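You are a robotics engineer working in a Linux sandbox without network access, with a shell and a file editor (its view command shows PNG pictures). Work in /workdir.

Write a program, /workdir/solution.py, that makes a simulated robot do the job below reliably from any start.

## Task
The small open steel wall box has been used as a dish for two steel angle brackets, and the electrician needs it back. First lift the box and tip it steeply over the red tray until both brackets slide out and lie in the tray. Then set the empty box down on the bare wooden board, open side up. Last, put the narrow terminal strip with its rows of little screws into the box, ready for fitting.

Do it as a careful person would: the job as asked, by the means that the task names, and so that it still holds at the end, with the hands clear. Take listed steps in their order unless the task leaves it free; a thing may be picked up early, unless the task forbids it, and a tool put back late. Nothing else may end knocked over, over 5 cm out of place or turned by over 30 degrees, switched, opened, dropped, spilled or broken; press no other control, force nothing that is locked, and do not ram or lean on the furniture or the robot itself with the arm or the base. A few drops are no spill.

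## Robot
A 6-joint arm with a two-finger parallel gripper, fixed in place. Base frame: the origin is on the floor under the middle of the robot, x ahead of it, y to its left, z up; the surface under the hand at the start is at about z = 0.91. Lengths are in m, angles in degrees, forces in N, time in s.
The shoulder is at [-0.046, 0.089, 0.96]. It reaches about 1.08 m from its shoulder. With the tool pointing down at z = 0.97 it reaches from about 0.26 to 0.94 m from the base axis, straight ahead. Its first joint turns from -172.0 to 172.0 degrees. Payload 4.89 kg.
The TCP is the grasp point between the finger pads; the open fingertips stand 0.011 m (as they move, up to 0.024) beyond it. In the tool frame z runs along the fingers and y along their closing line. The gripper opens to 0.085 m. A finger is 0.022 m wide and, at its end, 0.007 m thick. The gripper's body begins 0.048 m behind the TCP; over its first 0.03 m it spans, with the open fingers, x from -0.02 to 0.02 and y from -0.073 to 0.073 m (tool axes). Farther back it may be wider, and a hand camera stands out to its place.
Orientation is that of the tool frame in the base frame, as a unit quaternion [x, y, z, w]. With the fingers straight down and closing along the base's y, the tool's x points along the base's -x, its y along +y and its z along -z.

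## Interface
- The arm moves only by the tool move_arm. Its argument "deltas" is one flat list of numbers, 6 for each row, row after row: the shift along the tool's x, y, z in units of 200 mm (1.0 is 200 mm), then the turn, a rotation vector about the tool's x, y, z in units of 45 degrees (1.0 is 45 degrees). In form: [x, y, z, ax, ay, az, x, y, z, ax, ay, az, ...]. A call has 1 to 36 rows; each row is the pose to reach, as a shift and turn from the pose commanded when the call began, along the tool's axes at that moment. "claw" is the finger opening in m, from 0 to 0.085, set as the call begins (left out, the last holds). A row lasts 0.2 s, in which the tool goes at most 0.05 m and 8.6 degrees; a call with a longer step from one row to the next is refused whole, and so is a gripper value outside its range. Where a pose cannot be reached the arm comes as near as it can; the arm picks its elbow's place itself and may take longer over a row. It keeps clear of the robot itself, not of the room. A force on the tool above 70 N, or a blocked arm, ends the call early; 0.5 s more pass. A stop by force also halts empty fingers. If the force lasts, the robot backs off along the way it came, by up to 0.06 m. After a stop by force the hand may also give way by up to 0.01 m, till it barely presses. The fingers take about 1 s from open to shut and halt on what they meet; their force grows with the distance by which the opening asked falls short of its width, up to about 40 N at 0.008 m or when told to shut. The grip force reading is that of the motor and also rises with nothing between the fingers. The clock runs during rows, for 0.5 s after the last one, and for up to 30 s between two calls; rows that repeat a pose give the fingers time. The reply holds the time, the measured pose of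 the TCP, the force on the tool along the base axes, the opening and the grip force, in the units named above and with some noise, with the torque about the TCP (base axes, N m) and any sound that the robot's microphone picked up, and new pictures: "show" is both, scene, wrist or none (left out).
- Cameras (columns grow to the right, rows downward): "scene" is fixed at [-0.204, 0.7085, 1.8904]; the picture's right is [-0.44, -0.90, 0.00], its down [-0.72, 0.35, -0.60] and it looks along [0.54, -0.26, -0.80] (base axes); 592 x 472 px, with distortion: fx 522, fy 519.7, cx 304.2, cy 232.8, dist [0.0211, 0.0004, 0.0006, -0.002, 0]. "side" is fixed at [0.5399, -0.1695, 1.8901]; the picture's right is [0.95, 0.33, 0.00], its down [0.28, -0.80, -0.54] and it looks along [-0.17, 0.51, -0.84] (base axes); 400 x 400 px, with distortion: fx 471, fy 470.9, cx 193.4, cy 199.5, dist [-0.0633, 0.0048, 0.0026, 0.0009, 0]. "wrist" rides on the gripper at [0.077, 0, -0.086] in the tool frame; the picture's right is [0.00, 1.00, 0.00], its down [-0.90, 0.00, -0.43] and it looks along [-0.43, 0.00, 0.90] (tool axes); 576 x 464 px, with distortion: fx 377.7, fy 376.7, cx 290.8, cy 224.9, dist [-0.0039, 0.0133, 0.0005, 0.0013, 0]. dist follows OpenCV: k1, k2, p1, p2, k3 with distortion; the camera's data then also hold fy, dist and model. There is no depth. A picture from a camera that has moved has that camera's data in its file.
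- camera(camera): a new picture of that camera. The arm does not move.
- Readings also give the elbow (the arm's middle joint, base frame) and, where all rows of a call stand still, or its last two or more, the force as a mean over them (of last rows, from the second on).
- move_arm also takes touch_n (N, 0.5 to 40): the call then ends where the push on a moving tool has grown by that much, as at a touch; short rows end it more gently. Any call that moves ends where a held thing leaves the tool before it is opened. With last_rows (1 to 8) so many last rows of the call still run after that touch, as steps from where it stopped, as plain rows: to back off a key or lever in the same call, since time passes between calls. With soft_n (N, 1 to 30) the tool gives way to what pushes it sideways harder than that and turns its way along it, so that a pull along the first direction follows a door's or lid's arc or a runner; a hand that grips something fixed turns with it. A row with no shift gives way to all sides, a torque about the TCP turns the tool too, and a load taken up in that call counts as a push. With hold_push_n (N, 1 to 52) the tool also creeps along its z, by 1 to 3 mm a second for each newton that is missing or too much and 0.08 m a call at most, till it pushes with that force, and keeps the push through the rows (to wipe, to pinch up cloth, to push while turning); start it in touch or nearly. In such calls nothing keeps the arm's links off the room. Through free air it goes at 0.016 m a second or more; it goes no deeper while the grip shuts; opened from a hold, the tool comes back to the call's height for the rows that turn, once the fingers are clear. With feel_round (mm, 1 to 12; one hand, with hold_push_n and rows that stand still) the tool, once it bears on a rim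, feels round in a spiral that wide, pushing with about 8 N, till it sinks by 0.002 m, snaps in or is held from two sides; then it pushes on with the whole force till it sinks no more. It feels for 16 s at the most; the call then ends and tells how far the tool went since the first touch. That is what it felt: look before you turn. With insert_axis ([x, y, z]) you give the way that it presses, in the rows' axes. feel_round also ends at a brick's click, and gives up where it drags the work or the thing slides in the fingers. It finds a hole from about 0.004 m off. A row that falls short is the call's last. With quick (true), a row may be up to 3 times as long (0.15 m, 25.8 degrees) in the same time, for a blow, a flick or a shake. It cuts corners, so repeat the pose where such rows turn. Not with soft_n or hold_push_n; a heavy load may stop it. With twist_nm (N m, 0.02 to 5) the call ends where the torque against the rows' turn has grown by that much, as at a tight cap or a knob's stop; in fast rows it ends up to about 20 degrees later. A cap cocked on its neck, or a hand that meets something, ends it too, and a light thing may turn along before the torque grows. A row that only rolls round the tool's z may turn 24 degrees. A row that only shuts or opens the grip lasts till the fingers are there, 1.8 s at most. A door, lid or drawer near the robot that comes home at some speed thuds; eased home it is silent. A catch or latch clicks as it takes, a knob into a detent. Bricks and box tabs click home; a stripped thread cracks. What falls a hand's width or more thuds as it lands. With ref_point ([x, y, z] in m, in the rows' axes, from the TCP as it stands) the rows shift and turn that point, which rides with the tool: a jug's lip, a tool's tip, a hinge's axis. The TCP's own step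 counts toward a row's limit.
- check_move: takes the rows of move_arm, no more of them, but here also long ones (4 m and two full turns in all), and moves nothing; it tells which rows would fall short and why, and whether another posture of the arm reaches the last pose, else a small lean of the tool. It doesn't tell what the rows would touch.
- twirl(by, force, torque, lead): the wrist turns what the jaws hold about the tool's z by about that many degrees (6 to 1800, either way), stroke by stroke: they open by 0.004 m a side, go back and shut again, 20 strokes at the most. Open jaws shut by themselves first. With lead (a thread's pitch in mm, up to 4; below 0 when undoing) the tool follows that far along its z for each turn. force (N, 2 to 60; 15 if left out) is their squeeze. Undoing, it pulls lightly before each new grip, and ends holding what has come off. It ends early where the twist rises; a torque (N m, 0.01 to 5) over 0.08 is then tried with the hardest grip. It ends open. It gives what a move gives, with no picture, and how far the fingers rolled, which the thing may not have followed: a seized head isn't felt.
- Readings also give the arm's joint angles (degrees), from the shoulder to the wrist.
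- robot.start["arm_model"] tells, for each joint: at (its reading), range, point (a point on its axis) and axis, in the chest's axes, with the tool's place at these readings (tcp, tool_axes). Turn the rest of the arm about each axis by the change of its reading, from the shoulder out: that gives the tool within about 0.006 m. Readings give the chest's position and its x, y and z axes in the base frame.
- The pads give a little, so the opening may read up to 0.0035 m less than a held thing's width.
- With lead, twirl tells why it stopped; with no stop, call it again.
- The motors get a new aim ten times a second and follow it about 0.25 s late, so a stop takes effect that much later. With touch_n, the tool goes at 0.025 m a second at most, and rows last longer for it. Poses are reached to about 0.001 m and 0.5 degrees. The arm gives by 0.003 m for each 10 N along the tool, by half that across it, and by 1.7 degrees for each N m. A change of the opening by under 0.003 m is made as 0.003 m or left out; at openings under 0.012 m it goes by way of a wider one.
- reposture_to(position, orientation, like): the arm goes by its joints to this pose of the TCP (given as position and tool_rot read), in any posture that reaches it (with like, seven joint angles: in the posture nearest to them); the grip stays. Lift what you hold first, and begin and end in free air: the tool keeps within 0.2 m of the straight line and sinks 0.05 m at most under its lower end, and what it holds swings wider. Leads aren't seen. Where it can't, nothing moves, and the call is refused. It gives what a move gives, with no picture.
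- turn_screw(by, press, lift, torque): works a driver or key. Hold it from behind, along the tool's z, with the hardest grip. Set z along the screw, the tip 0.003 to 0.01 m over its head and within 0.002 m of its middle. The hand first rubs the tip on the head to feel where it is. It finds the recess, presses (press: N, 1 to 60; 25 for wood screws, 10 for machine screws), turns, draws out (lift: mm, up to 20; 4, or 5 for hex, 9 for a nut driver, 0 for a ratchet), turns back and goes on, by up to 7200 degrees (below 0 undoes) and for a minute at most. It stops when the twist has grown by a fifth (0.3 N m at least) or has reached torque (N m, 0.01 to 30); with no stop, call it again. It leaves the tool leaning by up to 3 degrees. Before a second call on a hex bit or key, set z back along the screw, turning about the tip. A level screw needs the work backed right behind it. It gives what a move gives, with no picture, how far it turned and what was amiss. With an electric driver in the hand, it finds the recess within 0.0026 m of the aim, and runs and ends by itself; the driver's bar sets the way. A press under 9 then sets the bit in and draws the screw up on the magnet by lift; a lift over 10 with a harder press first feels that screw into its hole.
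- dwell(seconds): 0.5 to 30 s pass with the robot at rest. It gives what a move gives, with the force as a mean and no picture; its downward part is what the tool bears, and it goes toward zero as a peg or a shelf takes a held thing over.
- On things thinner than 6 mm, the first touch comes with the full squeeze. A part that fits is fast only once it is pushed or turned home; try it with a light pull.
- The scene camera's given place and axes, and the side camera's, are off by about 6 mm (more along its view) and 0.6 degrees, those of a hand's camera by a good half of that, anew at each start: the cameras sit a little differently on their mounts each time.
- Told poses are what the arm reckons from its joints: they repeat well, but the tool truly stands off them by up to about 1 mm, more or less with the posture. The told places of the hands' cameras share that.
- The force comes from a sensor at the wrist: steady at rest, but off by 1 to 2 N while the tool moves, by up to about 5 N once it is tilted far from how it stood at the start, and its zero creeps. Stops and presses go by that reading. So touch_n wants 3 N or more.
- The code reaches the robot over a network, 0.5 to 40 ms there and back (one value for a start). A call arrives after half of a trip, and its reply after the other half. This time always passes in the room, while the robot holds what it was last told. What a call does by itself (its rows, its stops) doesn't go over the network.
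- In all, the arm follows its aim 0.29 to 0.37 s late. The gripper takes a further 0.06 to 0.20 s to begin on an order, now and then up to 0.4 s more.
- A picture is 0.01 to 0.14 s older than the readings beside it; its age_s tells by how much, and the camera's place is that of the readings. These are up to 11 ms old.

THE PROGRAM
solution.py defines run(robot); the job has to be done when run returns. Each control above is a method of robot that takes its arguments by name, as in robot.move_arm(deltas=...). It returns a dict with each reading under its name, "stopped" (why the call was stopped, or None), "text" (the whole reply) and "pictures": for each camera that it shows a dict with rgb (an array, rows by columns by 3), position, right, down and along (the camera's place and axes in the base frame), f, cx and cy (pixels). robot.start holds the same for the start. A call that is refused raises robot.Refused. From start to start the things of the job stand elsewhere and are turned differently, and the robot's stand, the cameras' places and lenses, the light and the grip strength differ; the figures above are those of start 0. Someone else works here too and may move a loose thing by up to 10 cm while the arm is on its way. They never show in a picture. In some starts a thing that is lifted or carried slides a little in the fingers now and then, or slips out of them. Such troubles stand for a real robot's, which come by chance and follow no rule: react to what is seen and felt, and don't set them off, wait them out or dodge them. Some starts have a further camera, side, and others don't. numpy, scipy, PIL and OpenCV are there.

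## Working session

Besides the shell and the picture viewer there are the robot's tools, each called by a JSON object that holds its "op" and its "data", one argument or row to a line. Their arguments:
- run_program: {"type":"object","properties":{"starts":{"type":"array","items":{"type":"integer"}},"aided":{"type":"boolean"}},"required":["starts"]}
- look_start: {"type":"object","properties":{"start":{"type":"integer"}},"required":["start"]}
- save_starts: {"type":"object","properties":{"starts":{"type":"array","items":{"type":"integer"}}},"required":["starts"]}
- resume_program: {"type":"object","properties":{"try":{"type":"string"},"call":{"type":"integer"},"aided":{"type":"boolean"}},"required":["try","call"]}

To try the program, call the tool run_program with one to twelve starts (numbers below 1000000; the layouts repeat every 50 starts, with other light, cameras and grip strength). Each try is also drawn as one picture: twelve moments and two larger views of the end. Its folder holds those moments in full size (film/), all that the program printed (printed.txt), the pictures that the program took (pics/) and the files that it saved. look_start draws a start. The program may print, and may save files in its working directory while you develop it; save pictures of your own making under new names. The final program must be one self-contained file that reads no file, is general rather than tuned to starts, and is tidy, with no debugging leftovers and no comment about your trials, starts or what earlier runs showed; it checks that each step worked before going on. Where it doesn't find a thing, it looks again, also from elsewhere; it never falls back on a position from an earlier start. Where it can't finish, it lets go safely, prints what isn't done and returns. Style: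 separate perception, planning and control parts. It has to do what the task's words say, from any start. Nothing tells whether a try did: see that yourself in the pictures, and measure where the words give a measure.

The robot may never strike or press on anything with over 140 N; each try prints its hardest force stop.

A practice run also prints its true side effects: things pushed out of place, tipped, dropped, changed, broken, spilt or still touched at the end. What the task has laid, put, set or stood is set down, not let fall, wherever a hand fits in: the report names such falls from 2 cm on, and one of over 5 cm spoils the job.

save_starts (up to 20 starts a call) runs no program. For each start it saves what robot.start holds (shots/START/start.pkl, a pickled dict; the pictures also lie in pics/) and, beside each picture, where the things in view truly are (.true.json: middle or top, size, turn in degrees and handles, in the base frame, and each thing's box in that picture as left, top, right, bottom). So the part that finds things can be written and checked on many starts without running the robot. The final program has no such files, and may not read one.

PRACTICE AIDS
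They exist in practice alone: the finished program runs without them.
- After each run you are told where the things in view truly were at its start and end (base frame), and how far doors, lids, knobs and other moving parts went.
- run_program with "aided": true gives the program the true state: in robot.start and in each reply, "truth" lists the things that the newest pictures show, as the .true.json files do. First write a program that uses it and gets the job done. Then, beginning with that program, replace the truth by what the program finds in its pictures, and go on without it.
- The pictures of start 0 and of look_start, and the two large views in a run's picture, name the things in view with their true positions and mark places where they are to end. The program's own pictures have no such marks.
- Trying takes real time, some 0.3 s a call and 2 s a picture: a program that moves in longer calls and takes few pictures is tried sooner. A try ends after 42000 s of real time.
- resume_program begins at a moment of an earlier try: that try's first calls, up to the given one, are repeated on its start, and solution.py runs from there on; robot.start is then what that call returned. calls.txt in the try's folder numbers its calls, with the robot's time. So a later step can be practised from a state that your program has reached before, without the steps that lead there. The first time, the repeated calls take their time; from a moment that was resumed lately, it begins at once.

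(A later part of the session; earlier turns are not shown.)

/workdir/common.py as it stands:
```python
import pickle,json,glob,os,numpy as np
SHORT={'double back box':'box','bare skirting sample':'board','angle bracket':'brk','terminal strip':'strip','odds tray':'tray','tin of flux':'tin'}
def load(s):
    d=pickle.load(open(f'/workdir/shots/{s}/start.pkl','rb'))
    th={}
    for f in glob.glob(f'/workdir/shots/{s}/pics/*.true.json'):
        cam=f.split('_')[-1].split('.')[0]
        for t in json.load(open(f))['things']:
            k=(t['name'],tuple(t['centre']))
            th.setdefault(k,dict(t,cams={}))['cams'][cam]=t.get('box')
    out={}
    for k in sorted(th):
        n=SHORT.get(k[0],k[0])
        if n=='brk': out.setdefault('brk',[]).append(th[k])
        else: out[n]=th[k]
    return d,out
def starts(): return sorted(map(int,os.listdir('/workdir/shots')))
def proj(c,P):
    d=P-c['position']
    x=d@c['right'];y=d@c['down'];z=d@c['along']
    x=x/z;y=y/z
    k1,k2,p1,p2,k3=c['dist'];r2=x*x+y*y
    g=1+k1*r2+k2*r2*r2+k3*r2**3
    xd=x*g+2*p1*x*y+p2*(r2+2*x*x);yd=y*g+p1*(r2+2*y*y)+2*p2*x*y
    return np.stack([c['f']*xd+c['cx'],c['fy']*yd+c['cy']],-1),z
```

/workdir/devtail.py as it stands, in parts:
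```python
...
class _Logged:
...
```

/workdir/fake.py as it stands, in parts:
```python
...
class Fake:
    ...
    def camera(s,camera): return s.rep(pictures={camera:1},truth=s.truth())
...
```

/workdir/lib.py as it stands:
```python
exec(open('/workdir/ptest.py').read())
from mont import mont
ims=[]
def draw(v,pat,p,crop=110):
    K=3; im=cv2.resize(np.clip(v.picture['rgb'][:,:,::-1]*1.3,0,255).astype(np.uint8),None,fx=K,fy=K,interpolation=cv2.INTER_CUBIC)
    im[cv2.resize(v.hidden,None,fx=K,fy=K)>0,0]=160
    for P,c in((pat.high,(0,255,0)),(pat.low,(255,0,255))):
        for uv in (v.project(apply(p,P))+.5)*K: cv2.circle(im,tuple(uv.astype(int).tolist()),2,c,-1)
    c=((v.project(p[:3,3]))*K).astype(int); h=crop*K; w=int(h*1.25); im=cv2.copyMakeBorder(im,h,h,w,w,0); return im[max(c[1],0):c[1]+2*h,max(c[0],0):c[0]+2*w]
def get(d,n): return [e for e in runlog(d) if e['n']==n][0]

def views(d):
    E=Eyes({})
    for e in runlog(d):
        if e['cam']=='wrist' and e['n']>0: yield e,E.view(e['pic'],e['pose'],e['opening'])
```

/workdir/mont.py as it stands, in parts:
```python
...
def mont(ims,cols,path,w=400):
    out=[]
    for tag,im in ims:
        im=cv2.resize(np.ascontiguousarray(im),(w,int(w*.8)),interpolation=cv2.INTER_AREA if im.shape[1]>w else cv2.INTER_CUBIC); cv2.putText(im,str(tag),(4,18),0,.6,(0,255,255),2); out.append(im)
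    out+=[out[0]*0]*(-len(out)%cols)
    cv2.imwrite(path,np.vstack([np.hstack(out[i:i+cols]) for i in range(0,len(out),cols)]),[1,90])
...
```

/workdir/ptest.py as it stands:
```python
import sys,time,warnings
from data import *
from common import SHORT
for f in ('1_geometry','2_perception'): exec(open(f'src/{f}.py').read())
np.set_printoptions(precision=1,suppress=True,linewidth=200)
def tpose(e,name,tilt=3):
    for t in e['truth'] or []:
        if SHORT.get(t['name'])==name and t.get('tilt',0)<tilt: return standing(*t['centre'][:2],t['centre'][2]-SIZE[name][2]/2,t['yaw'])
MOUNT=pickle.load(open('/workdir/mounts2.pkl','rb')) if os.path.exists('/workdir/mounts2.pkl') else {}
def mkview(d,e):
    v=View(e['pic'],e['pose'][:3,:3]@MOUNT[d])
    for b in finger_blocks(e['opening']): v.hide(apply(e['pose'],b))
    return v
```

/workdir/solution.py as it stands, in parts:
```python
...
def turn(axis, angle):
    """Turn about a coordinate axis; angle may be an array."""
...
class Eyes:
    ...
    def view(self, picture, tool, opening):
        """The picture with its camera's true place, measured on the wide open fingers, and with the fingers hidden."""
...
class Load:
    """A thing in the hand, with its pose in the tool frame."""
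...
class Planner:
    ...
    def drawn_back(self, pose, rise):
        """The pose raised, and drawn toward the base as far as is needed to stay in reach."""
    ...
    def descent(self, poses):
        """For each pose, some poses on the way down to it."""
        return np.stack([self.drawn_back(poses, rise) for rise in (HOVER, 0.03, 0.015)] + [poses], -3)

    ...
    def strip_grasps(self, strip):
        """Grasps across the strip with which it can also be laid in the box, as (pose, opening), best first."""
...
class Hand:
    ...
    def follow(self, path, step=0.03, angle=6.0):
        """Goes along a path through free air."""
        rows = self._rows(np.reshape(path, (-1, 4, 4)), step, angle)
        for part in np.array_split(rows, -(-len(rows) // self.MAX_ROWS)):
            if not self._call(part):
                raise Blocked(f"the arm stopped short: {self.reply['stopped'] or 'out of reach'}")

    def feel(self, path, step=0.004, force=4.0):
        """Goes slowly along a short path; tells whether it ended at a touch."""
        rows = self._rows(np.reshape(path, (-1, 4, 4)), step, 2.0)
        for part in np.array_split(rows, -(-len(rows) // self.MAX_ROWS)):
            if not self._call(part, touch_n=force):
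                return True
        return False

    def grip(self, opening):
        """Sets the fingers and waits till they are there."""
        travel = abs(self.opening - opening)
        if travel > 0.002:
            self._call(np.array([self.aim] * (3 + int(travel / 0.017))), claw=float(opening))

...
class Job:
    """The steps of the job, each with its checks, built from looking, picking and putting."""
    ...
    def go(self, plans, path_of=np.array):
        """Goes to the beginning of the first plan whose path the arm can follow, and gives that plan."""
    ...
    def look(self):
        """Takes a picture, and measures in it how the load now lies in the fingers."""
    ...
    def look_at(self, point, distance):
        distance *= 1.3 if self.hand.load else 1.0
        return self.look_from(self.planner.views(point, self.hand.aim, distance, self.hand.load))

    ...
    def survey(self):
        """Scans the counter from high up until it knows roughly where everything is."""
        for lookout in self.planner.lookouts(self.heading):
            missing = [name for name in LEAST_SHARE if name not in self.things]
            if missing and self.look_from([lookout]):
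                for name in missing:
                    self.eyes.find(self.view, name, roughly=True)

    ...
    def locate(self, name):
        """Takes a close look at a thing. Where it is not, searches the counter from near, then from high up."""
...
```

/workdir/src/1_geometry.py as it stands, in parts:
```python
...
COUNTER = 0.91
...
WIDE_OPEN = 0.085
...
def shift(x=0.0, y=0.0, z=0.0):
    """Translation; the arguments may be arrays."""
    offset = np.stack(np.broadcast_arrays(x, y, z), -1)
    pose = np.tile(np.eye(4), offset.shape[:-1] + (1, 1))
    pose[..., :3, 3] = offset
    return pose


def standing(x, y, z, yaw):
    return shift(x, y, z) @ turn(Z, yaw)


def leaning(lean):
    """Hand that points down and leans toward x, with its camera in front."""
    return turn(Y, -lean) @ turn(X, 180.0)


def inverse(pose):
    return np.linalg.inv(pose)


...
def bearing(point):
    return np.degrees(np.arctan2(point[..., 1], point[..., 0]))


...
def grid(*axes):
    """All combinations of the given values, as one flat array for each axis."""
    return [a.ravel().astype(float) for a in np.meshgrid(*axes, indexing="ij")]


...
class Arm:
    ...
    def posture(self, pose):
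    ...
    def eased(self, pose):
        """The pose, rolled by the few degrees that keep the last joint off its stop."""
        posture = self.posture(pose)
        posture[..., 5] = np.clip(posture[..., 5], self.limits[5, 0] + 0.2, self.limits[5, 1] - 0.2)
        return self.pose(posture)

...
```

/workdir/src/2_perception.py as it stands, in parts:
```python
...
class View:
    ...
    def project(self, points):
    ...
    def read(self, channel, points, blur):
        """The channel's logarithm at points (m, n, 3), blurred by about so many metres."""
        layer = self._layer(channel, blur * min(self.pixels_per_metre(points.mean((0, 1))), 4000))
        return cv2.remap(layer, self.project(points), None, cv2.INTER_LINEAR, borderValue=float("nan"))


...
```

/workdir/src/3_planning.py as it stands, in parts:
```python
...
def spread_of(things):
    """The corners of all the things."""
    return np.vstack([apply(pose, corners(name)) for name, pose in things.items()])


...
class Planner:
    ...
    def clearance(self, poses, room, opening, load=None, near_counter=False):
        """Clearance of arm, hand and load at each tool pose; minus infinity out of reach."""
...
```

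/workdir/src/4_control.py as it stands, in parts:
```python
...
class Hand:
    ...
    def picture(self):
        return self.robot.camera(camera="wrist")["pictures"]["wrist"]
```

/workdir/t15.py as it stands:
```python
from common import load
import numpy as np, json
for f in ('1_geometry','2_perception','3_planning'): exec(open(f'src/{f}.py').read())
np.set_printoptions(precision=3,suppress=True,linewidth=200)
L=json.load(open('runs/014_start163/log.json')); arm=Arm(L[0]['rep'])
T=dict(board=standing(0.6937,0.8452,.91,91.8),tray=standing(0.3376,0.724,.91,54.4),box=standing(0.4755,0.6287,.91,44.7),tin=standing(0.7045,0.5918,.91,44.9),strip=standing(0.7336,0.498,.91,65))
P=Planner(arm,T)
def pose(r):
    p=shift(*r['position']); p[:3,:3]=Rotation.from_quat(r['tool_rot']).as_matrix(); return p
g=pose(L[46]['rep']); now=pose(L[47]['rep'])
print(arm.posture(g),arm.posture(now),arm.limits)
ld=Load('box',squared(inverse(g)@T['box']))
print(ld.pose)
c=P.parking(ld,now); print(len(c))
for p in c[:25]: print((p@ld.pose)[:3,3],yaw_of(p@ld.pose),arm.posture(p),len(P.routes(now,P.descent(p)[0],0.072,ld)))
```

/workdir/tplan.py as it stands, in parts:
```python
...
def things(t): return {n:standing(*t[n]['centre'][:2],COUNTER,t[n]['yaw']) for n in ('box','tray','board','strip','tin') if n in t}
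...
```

View /workdir/runs/014_start163/film.png

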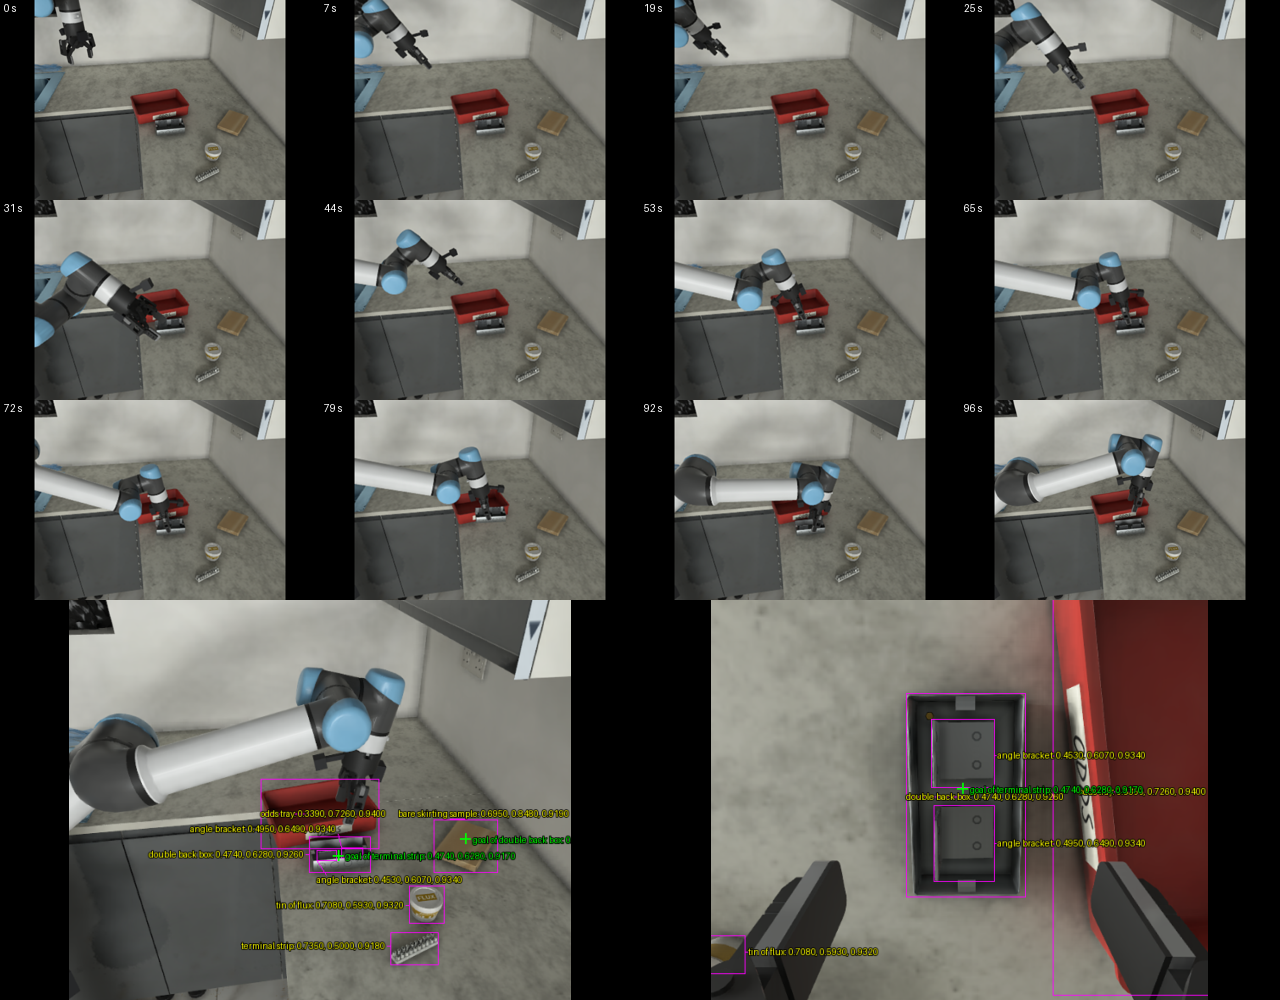

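```bash
cd /workdir; cat >> t15.py <<'E'
self=P; load_=ld
x, y, yaw = grid(np.arange(-0.24, 0.241, 0.015), np.arange(-0.24, 0.241, 0.015), (-15, 0, 15))
centre = self.things["box"][:3, 3]
spots = standing(centre[0] + x, centre[1] + y, COUNTER, bearing(centre - self.arm.base) + yaw)
hull = cv2.convexHull(spread_of(self.things)[:, :2].astype(np.float32))
on_counter = np.array([cv2.pointPolygonTest(hull, tuple(map(float, s[:2, 3])), True) > 0.03 for s in spots])
room = self.room(without=["box"])
regrasp = self.arm.eased(spots @ shift(-0.03, 0, 0.025) @ leaning(45.0))
g1 = self.clearance(regrasp, room, WIDE_OPEN, near_counter=True)
poses = spots @ inverse(ld.pose)
g2=self.clearance(poses, room, WIDE_OPEN, ld, near_counter=True)
sl = np.abs(self.arm.posture(poses)[:, 5] - self.arm.posture(now)[5]) < 150
print(on_counter.sum(),(g1>0).sum(),(g2>0).sum(),sl.sum(),(on_counter&(g1>0)).sum(),(on_counter&(g1>0)&(g2>0)).sum(),(on_counter&sl&(g2>0)).sum())
ok=on_counter&(g1>0)&(g2>0)
for i in np.flatnonzero(ok)[:30]: print(x[i].round(3),y[i].round(3),yaw[i],g1[i].round(3),g2[i].round(3),arm.posture(poses[i])[5].round())
print(bearing(centre-arm.base))
E
python t15.py | tail -33
```

```text
0
1848 1803 1094 927 714 264 26
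-0.06 -0.045 15.0 0.002 0.0 154.0
-0.045 -0.045 15.0 0.01 0.005 153.0
-0.045 -0.03 15.0 0.001 0.0 154.0
-0.03 -0.06 0.0 0.014 0.015 167.0
-0.03 -0.06 15.0 0.031 0.021 151.0
-0.03 -0.045 0.0 0.005 0.007 168.0
-0.03 -0.045 15.0 0.022 0.013 152.0
-0.03 -0.03 15.0 0.013 0.007 153.0
-0.03 -0.015 15.0 0.004 0.001 154.0
-0.015 -0.06 0.0 0.026 0.026 166.0
-0.015 -0.06 15.0 0.043 0.033 150.0
-0.015 -0.045 0.0 0.018 0.018 167.0
-0.015 -0.045 15.0 0.034 0.025 151.0
-0.015 -0.03 0.0 0.009 0.01 168.0
-0.015 -0.03 15.0 0.025 0.017 152.0
-0.015 -0.015 0.0 0.0 0.003 169.0
-0.015 -0.015 15.0 0.016 0.009 153.0
-0.015 0.0 15.0 0.008 0.003 154.0
0.0 -0.06 0.0 0.039 0.038 165.0
0.0 -0.06 15.0 0.055 0.045 149.0
0.0 -0.045 0.0 0.03 0.03 166.0
0.0 -0.045 15.0 0.046 0.036 150.0
0.0 -0.03 0.0 0.021 0.021 167.0
0.0 -0.03 15.0 0.037 0.028 151.0
0.0 -0.015 0.0 0.012 0.013 168.0
0.0 -0.015 15.0 0.029 0.02 152.0
0.0 0.0 0.0 0.004 0.005 169.0
0.0 0.0 15.0 0.02 0.012 153.0
0.0 0.015 15.0 0.011 0.006 154.0
0.0 0.03 15.0 0.002 0.001 155.0
56.55031524086585
```

```bash
cd /workdir; cat data.py; grep -n -v "find\|picture" runs/014_start153/trace.txt | sed -n '40,75p' | cut -c1-200; grep -n "find strip" runs/014_start153/trace.txt | grep -v " no$" | head; cat runs/014_start153/printed.txt
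```

```text
import glob,os,pickle
from rl import runlog
def allruns(pat='runs/0*_start*'):
    return [d for d in sorted(glob.glob(pat)) if d<'runs/011' and os.path.exists(d+'/log.json') and len(glob.glob(d+'/pics/*.png'))>15]
def pics(tags,cam='wrist',pat='runs/0*_start*',first=False):
    for d in allruns(pat):
        seen=set()
        for e in runlog(d):
            if e['cam']==cam and (tags is None or e['tag'] in tags) and not(first and e['tag'] in seen):
                seen.add(e['tag']); e['run']=d.split('/')[1].replace('_start','s'); yield e
76:#60 lay_strip/pick/close_on t=106.6 cpu=11 p=[0.6653, 0.5201, 0.9364] op=0.02 F=[0.5, 0.1, -0.5] {'claw': 0.0}  
77:#61 lay_strip/pick/close_on t=108.2 cpu=11 p=[0.6655, 0.5203, 1.0064] op=0.02 F=[0.6, 0.9, -2.1]   
78:#63 lay_strip/put/carry/go t=115.3 cpu=11 p=[0.7147, 0.6217, 1.074] op=0.0 F=[-0.1, 1.4, -1.6]  stopped in row 30: the held thing left the tool; the command 
79:#65 lay_strip/locate/inspect/look_at/go t=121.2 cpu=11 p=[0.6708, 0.6184, 1.0533] op=0.0 F=[0.8, 0.8, -1.0]   
80:#66 lay_strip/locate/inspect/look_at t=124.7 cpu=11 p=[0.6707, 0.6184, 1.0534] op=0.0853 F=[0.8, 0.6, -0.7] {'claw': 0.085}  
84:#69 lay_strip/locate/inspect/look_at/go t=130.0 cpu=15 p=[0.5894, 0.5819, 1.1028] op=0.0853 F=[0.7, 0.7, -2.1]   
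88:#72 lay_strip/locate/inspect/look_at/go t=135.2 cpu=18 p=[0.6766, 0.6209, 1.015] op=0.0853 F=[0.2, 0.2, -1.1]   
92:#75 lay_strip/locate/look_at/go t=140.6 cpu=22 p=[0.7023, 0.5211, 1.0779] op=0.0853 F=[0.9, 0.0, -1.2]   
95:#78 lay_strip/locate/look_at/go t=145.0 cpu=24 p=[0.5089, 0.6943, 1.078] op=0.0853 F=[0.2, 0.2, -1.3]   
98:#81 lay_strip/locate/look_at/go t=149.6 cpu=26 p=[0.5572, 0.4132, 1.0781] op=0.0853 F=[0.6, 0.4, -1.4]   
101:#84 lay_strip/locate/look_at/go t=153.7 cpu=28 p=[0.4052, 0.5475, 1.0777] op=0.0853 F=[0.5, 1.3, -1.1]   
104:#87 lay_strip/locate/look_at/go t=157.8 cpu=30 p=[0.4426, 0.3153, 1.0929] op=0.0853 F=[0.8, 0.0, -0.9]   
107:#90 lay_strip/locate/look_at/go t=161.5 cpu=32 p=[0.3268, 0.4176, 1.0928] op=0.0853 F=[0.4, 0.7, -1.5]   
110:#93 lay_strip/locate/look_at/go t=167.7 cpu=33 p=[0.8317, 0.2976, 1.0779] op=0.0853 F=[0.8, -0.2, -0.8]   
113:#96 lay_strip/locate/look_at/go t=171.5 cpu=35 p=[0.661, 0.2396, 1.0773] op=0.0853 F=[1.3, -0.6, -1.1]   
116:#99 lay_strip/locate/look_at/go t=178.1 cpu=37 p=[0.2199, 0.6278, 1.0785] op=0.0853 F=[-0.3, 1.9, -1.4]   
119:#102 lay_strip/locate/look_at/go t=181.9 cpu=39 p=[0.273, 0.7991, 1.078] op=0.0853 F=[0.5, 1.4, -1.0]   
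122:#105 lay_strip/locate/look_at/go t=189.2 cpu=40 p=[0.5214, 0.1814, 1.0927] op=0.0853 F=[0.4, -0.5, -0.4]   
125:#108 lay_strip/locate/look_at/go t=194.9 cpu=42 p=[0.1848, 0.4795, 1.0935] op=0.0853 F=[0.7, 0.7, -1.1]   
128:#111 lay_strip/locate/look_at/go t=202.3 cpu=44 p=[0.7058, 0.0417, 1.0782] op=0.0853 F=[1.2, -0.8, -0.6]   
131:#114 lay_strip/locate/look_at/go t=205.9 cpu=46 p=[0.554, 0.0299, 1.0929] op=0.0853 F=[1.1, -1.4, -0.6]   
134:#116 lay_strip/locate/look_at/go CHECK "would fall short: row 20 (row 20: the arm would meet the robot's body; short by 0.021 m and 2.0 degrees; another posture of the arm reaches the last pose)"
135:#117 lay_strip/locate/look_at/go CHECK "would fall short: row 20 (row 20: the arm would meet the robot's body; short by 0.021 m and 2.0 degrees; another posture of the arm reaches the last pose)"
136:#118 lay_strip/locate/look_at/go CHECK "would fall short: row 20, 21 (row 20: the arm would meet the robot's body; short by 0.033 m and 4.0 degrees; another posture of the arm reaches the last pos
137:#120 lay_strip/locate/look_at/go t=213.8 cpu=47 p=[0.0412, 0.5255, 1.1026] op=0.0853 F=[-0.2, 0.2, 0.0]   
140:#123 lay_strip/locate/look_at/go t=220.2 cpu=49 p=[0.5785, 0.4634, 1.0863] op=0.0853 F=[0.4, 0.1, -0.5]   
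141:#124 lay_strip/locate/look_at/go t=224.6 cpu=49 p=[0.8853, 0.0441, 1.0776] op=0.0853 F=[0.7, -0.9, -0.1]   
144:#127 lay_strip/locate/look_at/go t=231.1 cpu=51 p=[0.5898, 0.5426, 1.0629] op=0.0853 F=[0.8, 0.3, -1.1]   
145:#128 lay_strip/locate/look_at/go t=235.8 cpu=51 p=[0.0305, 0.6811, 1.0499] op=0.0853 F=[-0.3, 0.9, -0.4]   
148:#131 lay_strip/locate/look_at/go t=239.5 cpu=53 p=[0.0373, 0.8846, 1.058] op=0.0853 F=[-0.3, 0.6, -0.4]   
151:#134 lay_strip/locate/go t=248.4 cpu=54 p=[0.3528, 0.7324, 1.1138] op=0.0853 F=[-0.3, 1.9, -1.4]   
152:#135 lay_strip/locate/go t=255.4 cpu=54 p=[0.532, 0.4749, 1.1835] op=0.0853 F=[0.0, 1.8, -1.6]   
155:#138 lay_strip/locate/inspect/look_at/go t=259.0 cpu=56 p=[0.6045, 0.6288, 1.0532] op=0.0853 F=[-0.2, 0.7, -1.0]   
159:#141 lay_strip/locate/inspect/look_at/go t=263.7 cpu=59 p=[0.5461, 0.5614, 1.1023] op=0.0853 F=[0.2, 1.6, -1.7]   
162:#143 lay_strip/pick t=266.6 cpu=60 p=[0.5463, 0.5619, 1.1022] op=0.0444 F=[0.6, 1.6, -1.4] {'claw': 0.044}  
163:#145 lay_strip/pick/go t=272.4 cpu=60 p=[0.6068, 0.6113, 0.9936] op=0.0444 F=[0.9, -0.7, -0.9]   
8:     find strip rough strip [0.6736 0.5229 0.91  ] yaw 20.9 tilt 0.0
67:     find strip strip [0.6747 0.5236 0.91  ] yaw 21.0 tilt 0.0
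72:     find strip strip [0.6753 0.5239 0.91  ] yaw 21.2 tilt 0.0
154:     find strip rough strip [0.6462 0.6767 0.91  ] yaw 142.5 tilt 0.0
161:     find strip strip [0.639  0.6834 0.91  ] yaw 142.4 tilt 0.0
241:     find strip rough strip [0.6395 0.6828 0.91  ] yaw 140.9 tilt 0.0
248:     find strip strip [0.639  0.6836 0.91  ] yaw 142.4 tilt 0.0
328:     find strip rough strip [0.6372 0.681  0.91  ] yaw 145.3 tilt 0.0
335:     find strip strip [0.639  0.6837 0.91  ] yaw 141.7 tilt 0.0
415:     find strip rough strip [0.6463 0.677  0.91  ] yaw 140.3 tilt 0.0
Setback while trying to lay the strip in the box: the strip slipped out of the fingers.
Setback while trying to lay the strip in the box: the strip is nowhere to be seen.
Setback while trying to lay the strip in the box: there is no room for the hand at the strip.
Setback while trying to lay the strip in the box: the arm stopped short: out of reach.
Setback while trying to lay the strip in the box: the arm stopped short: out of reach.
Setback while trying to lay the strip in the box: the arm stopped short: out of reach.
Setback while trying to lay the strip in the box: the arm stopped short: out of reach.
Setback while trying to lay the strip in the box: the arm stopped short: out of reach.
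Not done: lay the strip in the box; make sure of the brackets in the tray
```

```bash
cd /workdir; cat rl.py mont.py; grep -n "163:\|" runs/014_start153/trace.txt | sed -n '163,172p;248,258p;335,345p' | cut -c1-220; cat > t16.py <<'E'
exec(open('lib.py').read())
d='runs/014_start153'; S=standing(0.647,0.686,.91,142)
for e,v in views(d):
    if e['n'] in (67,70,73,139,142,146):
        c=(v.project(S[:3,3])).astype(int); im=cv2.copyMakeBorder(v.picture['rgb'][:,:,::-1],100,100,100,100,0)
        ims.append(cv2.resize(im[max(c[1],0):c[1]+200,max(c[0],0):c[0]+200],None,fx=2,fy=2,interpolation=cv2.INTER_CUBIC)); print(e['n'],c)
mont(ims,3,'v/a.jpg',400)
E
python t16.py
```

```text
"""load a logged run: list of dicts with tag, cam, picture, truth, pose"""
import json,glob,os,cv2,numpy as np
from scipy.spatial.transform import Rotation
from common import SHORT
def runlog(d):
    log=json.load(open(d+'/log.json')); files=sorted(glob.glob(d+'/pics/*.png')); out=[]; rep=log[0]['rep']
    queue={c:[f for f in files if f.endswith(c+'.png')] for c in('wrist','scene','side')}
    for e in log:
        if 'position' in e['rep']: rep=e['rep']
        for c in e['cams']:
            if not queue[c]: continue
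            f=queue[c].pop(0); p=json.load(open(f[:-4]+'.json')); p={k:(np.array(v) if isinstance(v,list) else v) for k,v in p.items()}
            p['rgb']=cv2.imread(f)[:,:,::-1].copy(); pose=np.eye(4); pose[:3,3]=rep['position']; pose[:3,:3]=Rotation.from_quat(rep['tool_rot']).as_matrix()
            out.append(dict(tag=e['tag'],cam=c,pic=p,truth=e['rep'].get('truth'),pose=pose,opening=rep['opening'],n=e['n'],file=f))
    return out
if __name__=='__main__':
    import sys; from mont import mont
    L=[e for e in runlog(sys.argv[1]) if e['cam']==sys.argv[2]]
    mont([(f"{e['n']} {e['tag']}",e['pic']['rgb'][:,:,::-1]) for e in L],int(sys.argv[3]) if len(sys.argv)>3 else 5,'v/a.jpg',int(sys.argv[4]) if len(sys.argv)>4 else 380)
import sys,pickle,cv2,numpy as np
def mont(ims,cols,path,w=400):
    out=[]
    for tag,im in ims:
        im=cv2.resize(np.ascontiguousarray(im),(w,int(w*.8)),interpolation=cv2.INTER_AREA if im.shape[1]>w else cv2.INTER_CUBIC); cv2.putText(im,str(tag),(4,18),0,.6,(0,255,255),2); out.append(im)
    out+=[out[0]*0]*(-len(out)%cols)
    cv2.imwrite(path,np.vstack([np.hstack(out[i:i+cols]) for i in range(0,len(out),cols)]),[1,90])
if __name__=='__main__':
    L=pickle.load(open(sys.argv[1]+'/log.pkl','rb'))
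    idx=eval(sys.argv[3]) if len(sys.argv)>3 else range(len(L))
    mont([(f'{i} {L[i][0]}',L[i][1]['pictures'][sys.argv[2]]['rgb'][:,:,::-1]) for i in idx],int(sys.argv[4]) if len(sys.argv)>4 else 5,'v/a.jpg',int(sys.argv[5]) if len(sys.argv)>5 else 360)
163:#145 lay_strip/pick/go t=272.4 cpu=60 p=[0.6068, 0.6113, 0.9936] op=0.0444 F=[0.9, -0.7, -0.9]   
164:#146 lay_strip/pick/go t=278.0 cpu=60 p=[0.6254, 0.6835, 0.9868] op=0.0444 F=[0.9, -2.6, 0.1]   
165:#147 lay_strip/pick picture
166:     find strip no
167:#149 lay_strip/pick/locate/inspect/look_at/go t=283.1 cpu=62 p=[0.5838, 0.6526, 1.0547] op=0.0444 F=[0.5, 0.3, -1.3]   
168:#150 lay_strip/pick/locate/inspect/look_at t=285.3 cpu=62 p=[0.5838, 0.6527, 1.0544] op=0.0848 F=[0.6, 0.5, -1.0] {'claw': 0.085}  
169:#151 lay_strip/pick/locate/inspect/look_at picture
170:     find strip no
171:     find strip rough no
172:#153 lay_strip/pick/locate/inspect/look_at/go t=291.0 cpu=65 p=[0.5066, 0.6089, 1.103] op=0.0848 F=[1.0, 0.4, -1.3]   
248:     find strip strip [0.639  0.6836 0.91  ] yaw 142.4 tilt 0.0
249:#226 lay_strip/pick t=412.9 cpu=106 p=[0.5412, 0.5671, 1.1027] op=0.0448 F=[-0.1, 1.6, -1.9] {'claw': 0.044}  
250:#228 lay_strip/pick/go t=418.6 cpu=106 p=[0.6046, 0.6146, 0.9928] op=0.0448 F=[0.5, -0.3, -0.5]   
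251:#229 lay_strip/pick/go t=424.3 cpu=106 p=[0.6254, 0.685, 0.9868] op=0.0448 F=[1.6, -2.2, -0.5]   
252:#230 lay_strip/pick picture
253:     find strip no
254:#232 lay_strip/pick/locate/inspect/look_at/go t=429.2 cpu=108 p=[0.5843, 0.6525, 1.054] op=0.0448 F=[0.9, 0.3, -0.8]   
255:#233 lay_strip/pick/locate/inspect/look_at t=431.4 cpu=108 p=[0.5844, 0.6525, 1.054] op=0.0848 F=[0.8, 0.3, -0.7] {'claw': 0.085}  
256:#234 lay_strip/pick/locate/inspect/look_at picture
257:     find strip no
258:     find strip rough no
335:     find strip strip [0.639  0.6837 0.91  ] yaw 141.7 tilt 0.0
336:#309 lay_strip/pick t=555.3 cpu=151 p=[0.5388, 0.5655, 1.1023] op=0.0448 F=[-0.2, 2.2, -1.4] {'claw': 0.044}  
337:#311 lay_strip/pick/go t=561.2 cpu=151 p=[0.6038, 0.614, 0.9924] op=0.0448 F=[0.6, -1.1, -0.6]   
338:#312 lay_strip/pick/go t=566.8 cpu=151 p=[0.6261, 0.685, 0.9861] op=0.0448 F=[0.7, -2.2, -0.6]   
339:#313 lay_strip/pick picture
340:     find strip no
341:#315 lay_strip/pick/locate/inspect/look_at/go t=571.7 cpu=152 p=[0.5841, 0.6528, 1.0536] op=0.0448 F=[0.1, 0.2, -1.2]   
342:#316 lay_strip/pick/locate/inspect/look_at t=574.0 cpu=153 p=[0.5844, 0.6532, 1.0538] op=0.0848 F=[0.7, 0.1, -1.1] {'claw': 0.085}  
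343:#317 lay_strip/pick/locate/inspect/look_at picture
344:     find strip no
345:     find strip rough no
67 [181 280]
70 [205 253]
73 [161 295]
139 [281 183]
142 [283 188]Traceback (most recent call last):
  File "/workdir/t16.py", line 7, in <module>
    mont(ims,3,'v/a.jpg',400)
    ~~~~^^^^^^^^^^^^^^^^^^^^^
  File "/workdir/mont.py", line 4, in mont
    for tag,im in ims:
        ^^^^^^
ValueError: too many values to unpack (expected 2)
```

```bash
cd /workdir; cat > t16.py <<'E'
exec(open('lib.py').read())
d='runs/014_start153'; S=standing(0.647,0.686,.91,142)
for e,v in views(d):
    if e['n'] in (67,73,139,142,147,151):
        c=(v.project(S[:3,3])).astype(int); im=cv2.copyMakeBorder(v.picture['rgb'][:,:,::-1],100,100,125,125,0)
        ims.append((e['n'],im[max(c[1],0):c[1]+200,max(c[0],0):c[0]+250]))
mont(ims,3,'v/a.jpg',460)
E
python t16.py; grep -n "lay_strip" runs/014_start153/trace.txt | tail -12 | cut -c1-230
```

```text
920:#863 lay_strip/locate picture
922:#865 lay_strip/locate/go t=1481.5 cpu=493 p=[0.6128, 0.0556, 1.1971] op=0.0848 F=[0.2, -1.3, -0.2]   
923:#866 lay_strip/locate picture
925:#868 lay_strip/locate/go t=1489.7 cpu=495 p=[0.0645, 0.554, 1.1994] op=0.0848 F=[-0.1, 1.2, -1.2]   
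926:#869 lay_strip/locate picture
928:#871 lay_strip/locate/go t=1493.4 cpu=497 p=[0.0934, 0.6689, 1.1827] op=0.0848 F=[-1.2, 2.3, -2.0]   
929:#872 lay_strip/locate picture
931:#874 lay_strip/locate/go t=1499.7 cpu=499 p=[0.5515, 0.3796, 1.1869] op=0.0848 F=[0.4, -0.3, -1.2]   
932:#875 lay_strip/locate/go t=1504.2 cpu=499 p=[0.5931, -0.1559, 1.1968] op=0.0848 F=[0.7, -0.9, 0.1]   
933:#876 lay_strip/locate picture
935:#878 lay_strip/locate/go t=1507.7 cpu=501 p=[0.6954, -0.215, 1.1793] op=0.0848 F=[0.3, -1.7, -0.7]   
936:#880 lay_strip/locate/inspect/look_at/go t=1514.7 cpu=501 p=[0.5985, 0.6334, 1.0485] op=0.0848 F=[-0.3, 0.5, -1.0]   
```

View /workdir/v/a.jpg

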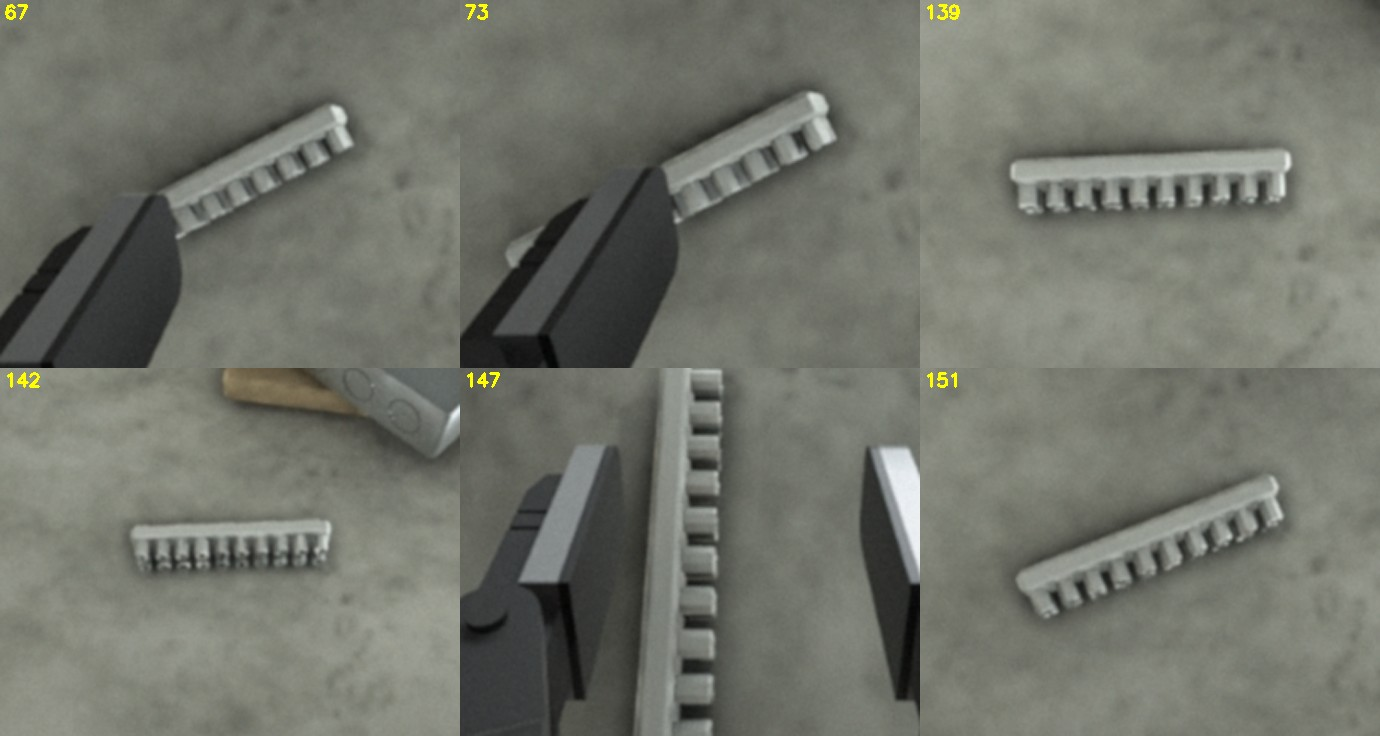

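```bash
cd /workdir; python - <<'E'
import json,glob
L=json.load(open('runs/010_start27/log.json'))
s=set()
for e in L:
    for t in e['rep'].get('truth') or []:
        if 'strip' in t['name']:
            k=(tuple(t['centre']))
            if k not in s: s.add(k); print(e['n'],e['tag'],t)
E
grep -l -i "slip\|left the" runs/0*/printed.txt | while read f; do echo $f $(grep -i "slip\|left the" $f | cut -c1-90 | head -3); done
```

```text
0  {'name': 'terminal strip', 'centre': [0.287, 0.598, 0.918], 'size': [0.096, 0.02, 0.016], 'yaw': 121.0, 'tilt': 0, 'foot_top_z': [0.91, 0.926]}
75 strip_closed {'name': 'terminal strip', 'centre': [0.287, 0.597, 0.998], 'size': [0.096, 0.02, 0.016], 'yaw': 121.0, 'tilt': 0, 'foot_top_z': [0.99, 1.006]}
76 strip_lifted {'name': 'terminal strip', 'centre': [0.287, 0.598, 0.998], 'size': [0.096, 0.02, 0.016], 'yaw': 121.0, 'tilt': 0, 'foot_top_z': [0.99, 1.006]}
78 strip_lifted {'name': 'terminal strip', 'centre': [0.555, 0.671, 0.918], 'size': [0.096, 0.02, 0.016], 'yaw': 174.0, 'tilt': 180, 'foot_top_z': [0.91, 0.926]}
94 strip_closed {'name': 'terminal strip', 'centre': [0.555, 0.671, 0.998], 'size': [0.096, 0.02, 0.016], 'yaw': 174.0, 'tilt': 180, 'foot_top_z': [0.99, 1.006]}
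97 strip_lifted {'name': 'terminal strip', 'centre': [0.758, 0.684, 1.059], 'size': [0.096, 0.02, 0.016], 'yaw': -153.0, 'tilt': 180, 'foot_top_z': [1.051, 1.067]}
100 over_box {'name': 'terminal strip', 'centre': [0.758, 0.684, 0.989], 'size': [0.096, 0.02, 0.016], 'yaw': -153.0, 'tilt': 180, 'foot_top_z': [0.98, 0.997]}
103 strip_over {'name': 'terminal strip', 'centre': [0.758, 0.684, 0.954], 'size': [0.096, 0.02, 0.016], 'yaw': -153.0, 'tilt': 180, 'foot_top_z': [0.945, 0.962]}
104 strip_over {'name': 'terminal strip', 'centre': [0.758, 0.684, 0.94], 'size': [0.096, 0.02, 0.016], 'yaw': -153.0, 'tilt': 180, 'foot_top_z': [0.932, 0.948]}
runs/007_start0/printed.txt #21 box_closed move_arm t=26.6 p=[0.4435, 0.4161, 1.0128] op=0.0073 F=[1.1, 0.0, -2.0] st FAILED box_closed Dropped('the box slipped out of the fingers')
runs/008_start0/printed.txt #24 box_lifted move_arm t=29.8 p=[0.4196, 0.6281, 1.0351] op=0.0044 F=[0.5, -0.5, -0.8] s FAILED box_lifted Dropped('the box slipped out of the fingers')
runs/008_start7/printed.txt #21 box_closed move_arm t=25.1 p=[0.4646, 0.5253, 1.0148] op=0.0512 F=[-1.2, 1.0, 1.6] st
runs/009_start12/printed.txt #26 box_lifted move_arm t=28.6 p=[0.4384, 0.627, 1.0249] op=0.016 F=[-0.6, -0.8, 0.1] sto DROPPED box_lifted the box slipped out of the fingers [0.438 0.627 1.025]
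runs/010_start11/printed.txt #32 box_closed move_arm t=37.6 p=[0.3343, -0.3011, 1.0122] op=0.0355 F=[0.6, 0.6, 0.9] st
runs/010_start19/printed.txt #33 box_closed move_arm t=45.8 p=[0.4139, 0.5769, 1.014] op=0.052 F=[2.9, -0.9, -4.8] sto
runs/010_start20/printed.txt #33 box_closed move_arm t=46.1 p=[0.4964, -0.2111, 1.0141] op=0.0405 F=[-2.2, -2.5, -0.4]
runs/010_start27/printed.txt #78 strip_lifted move_arm t=107.0 p=[0.6048, 0.6973, 1.0365] op=0.0 F=[-1.8, -1.6, 0.1] s DROPPED strip_lifted the strip slipped out of the fingers [0.605 0.697 1.036]
runs/014_start153/printed.txt Setback while trying to lay the strip in the box: the strip slipped out of the fingers.
```

```bash
cd /workdir; cat > droptail.py <<'E'

def run(robot):
    R=_Logged(robot); J=Job(R); H=J.hand; P=J.planner
    J.survey()
    for n in ('board','strip'): J.locate(n)
    def truth():
        for cam in ('wrist','scene'):
            rep=R.camera(camera=cam)
            if cam=='wrist': J.view=J.eyes.view(rep['pictures']['wrist'],H.pose,H.opening)
            for t in rep['truth']:
                if 'strip' in t['name']:
                    J.things['strip']=standing(*t['centre'][:2],t['foot_top_z'][0],t['yaw']); return t
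    axis=J.things['strip'][:3,0].copy(); sign=None
    for k in range(3):
        try:
            gs=P.strip_grasps(J.things['strip']); H.grip(gs[0][1])
            g,op=J.go(gs,lambda p:P.descent(p[0])); H.grip(op)
            if k: J.look()
            H.feel(P.descent(g))
            if k: J.look()
            H.grip(0.0); held=inverse(H.pose)@J.things['strip']
            H.follow(P.drawn_back(g,.07),step=.015)
            if k: J.look()
            if k==2: H.feel(P.descent(g)); H.grip(op); break
            S=J.things['strip']; s=np.sign(S[:3,0]@axis); c=[]
            for sg in ([sign] if sign else [1,-1]):
                for h in (.025,.035,.05,.07):
                    p=S@shift(y=sg*s*0.02,z=h)@turn(X,62.*sg*s)@inverse(held)
                    if P.clearance(p[None],P.room(without=['strip']),.04)[0]>.003: c.append((h,sg,p))
            c.sort(key=lambda a:a[0]); H.load=Load('strip',held)
            _,sign,p=J.go(c,lambda a:a[2]); H.load=None; H.grip(.04); H.follow(P.drawn_back(p,.06))
            J.go(P.views(S[:3,3],H.aim,.35)); H.grip(.085); t=truth(); print(k,t)
            J.look_at(J.things['strip'][:3,3],.26)
            J.look_at(J.things['strip'][:3,3]+(.08,-.08,0),.3)
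        except Failure as f: print(f); break
E
(cat src/[1-5]*.py devtail.py droptail.py) > solution.py; python -c "import ast;ast.parse(open('solution.py').read())"
```

```text
(no output)
```

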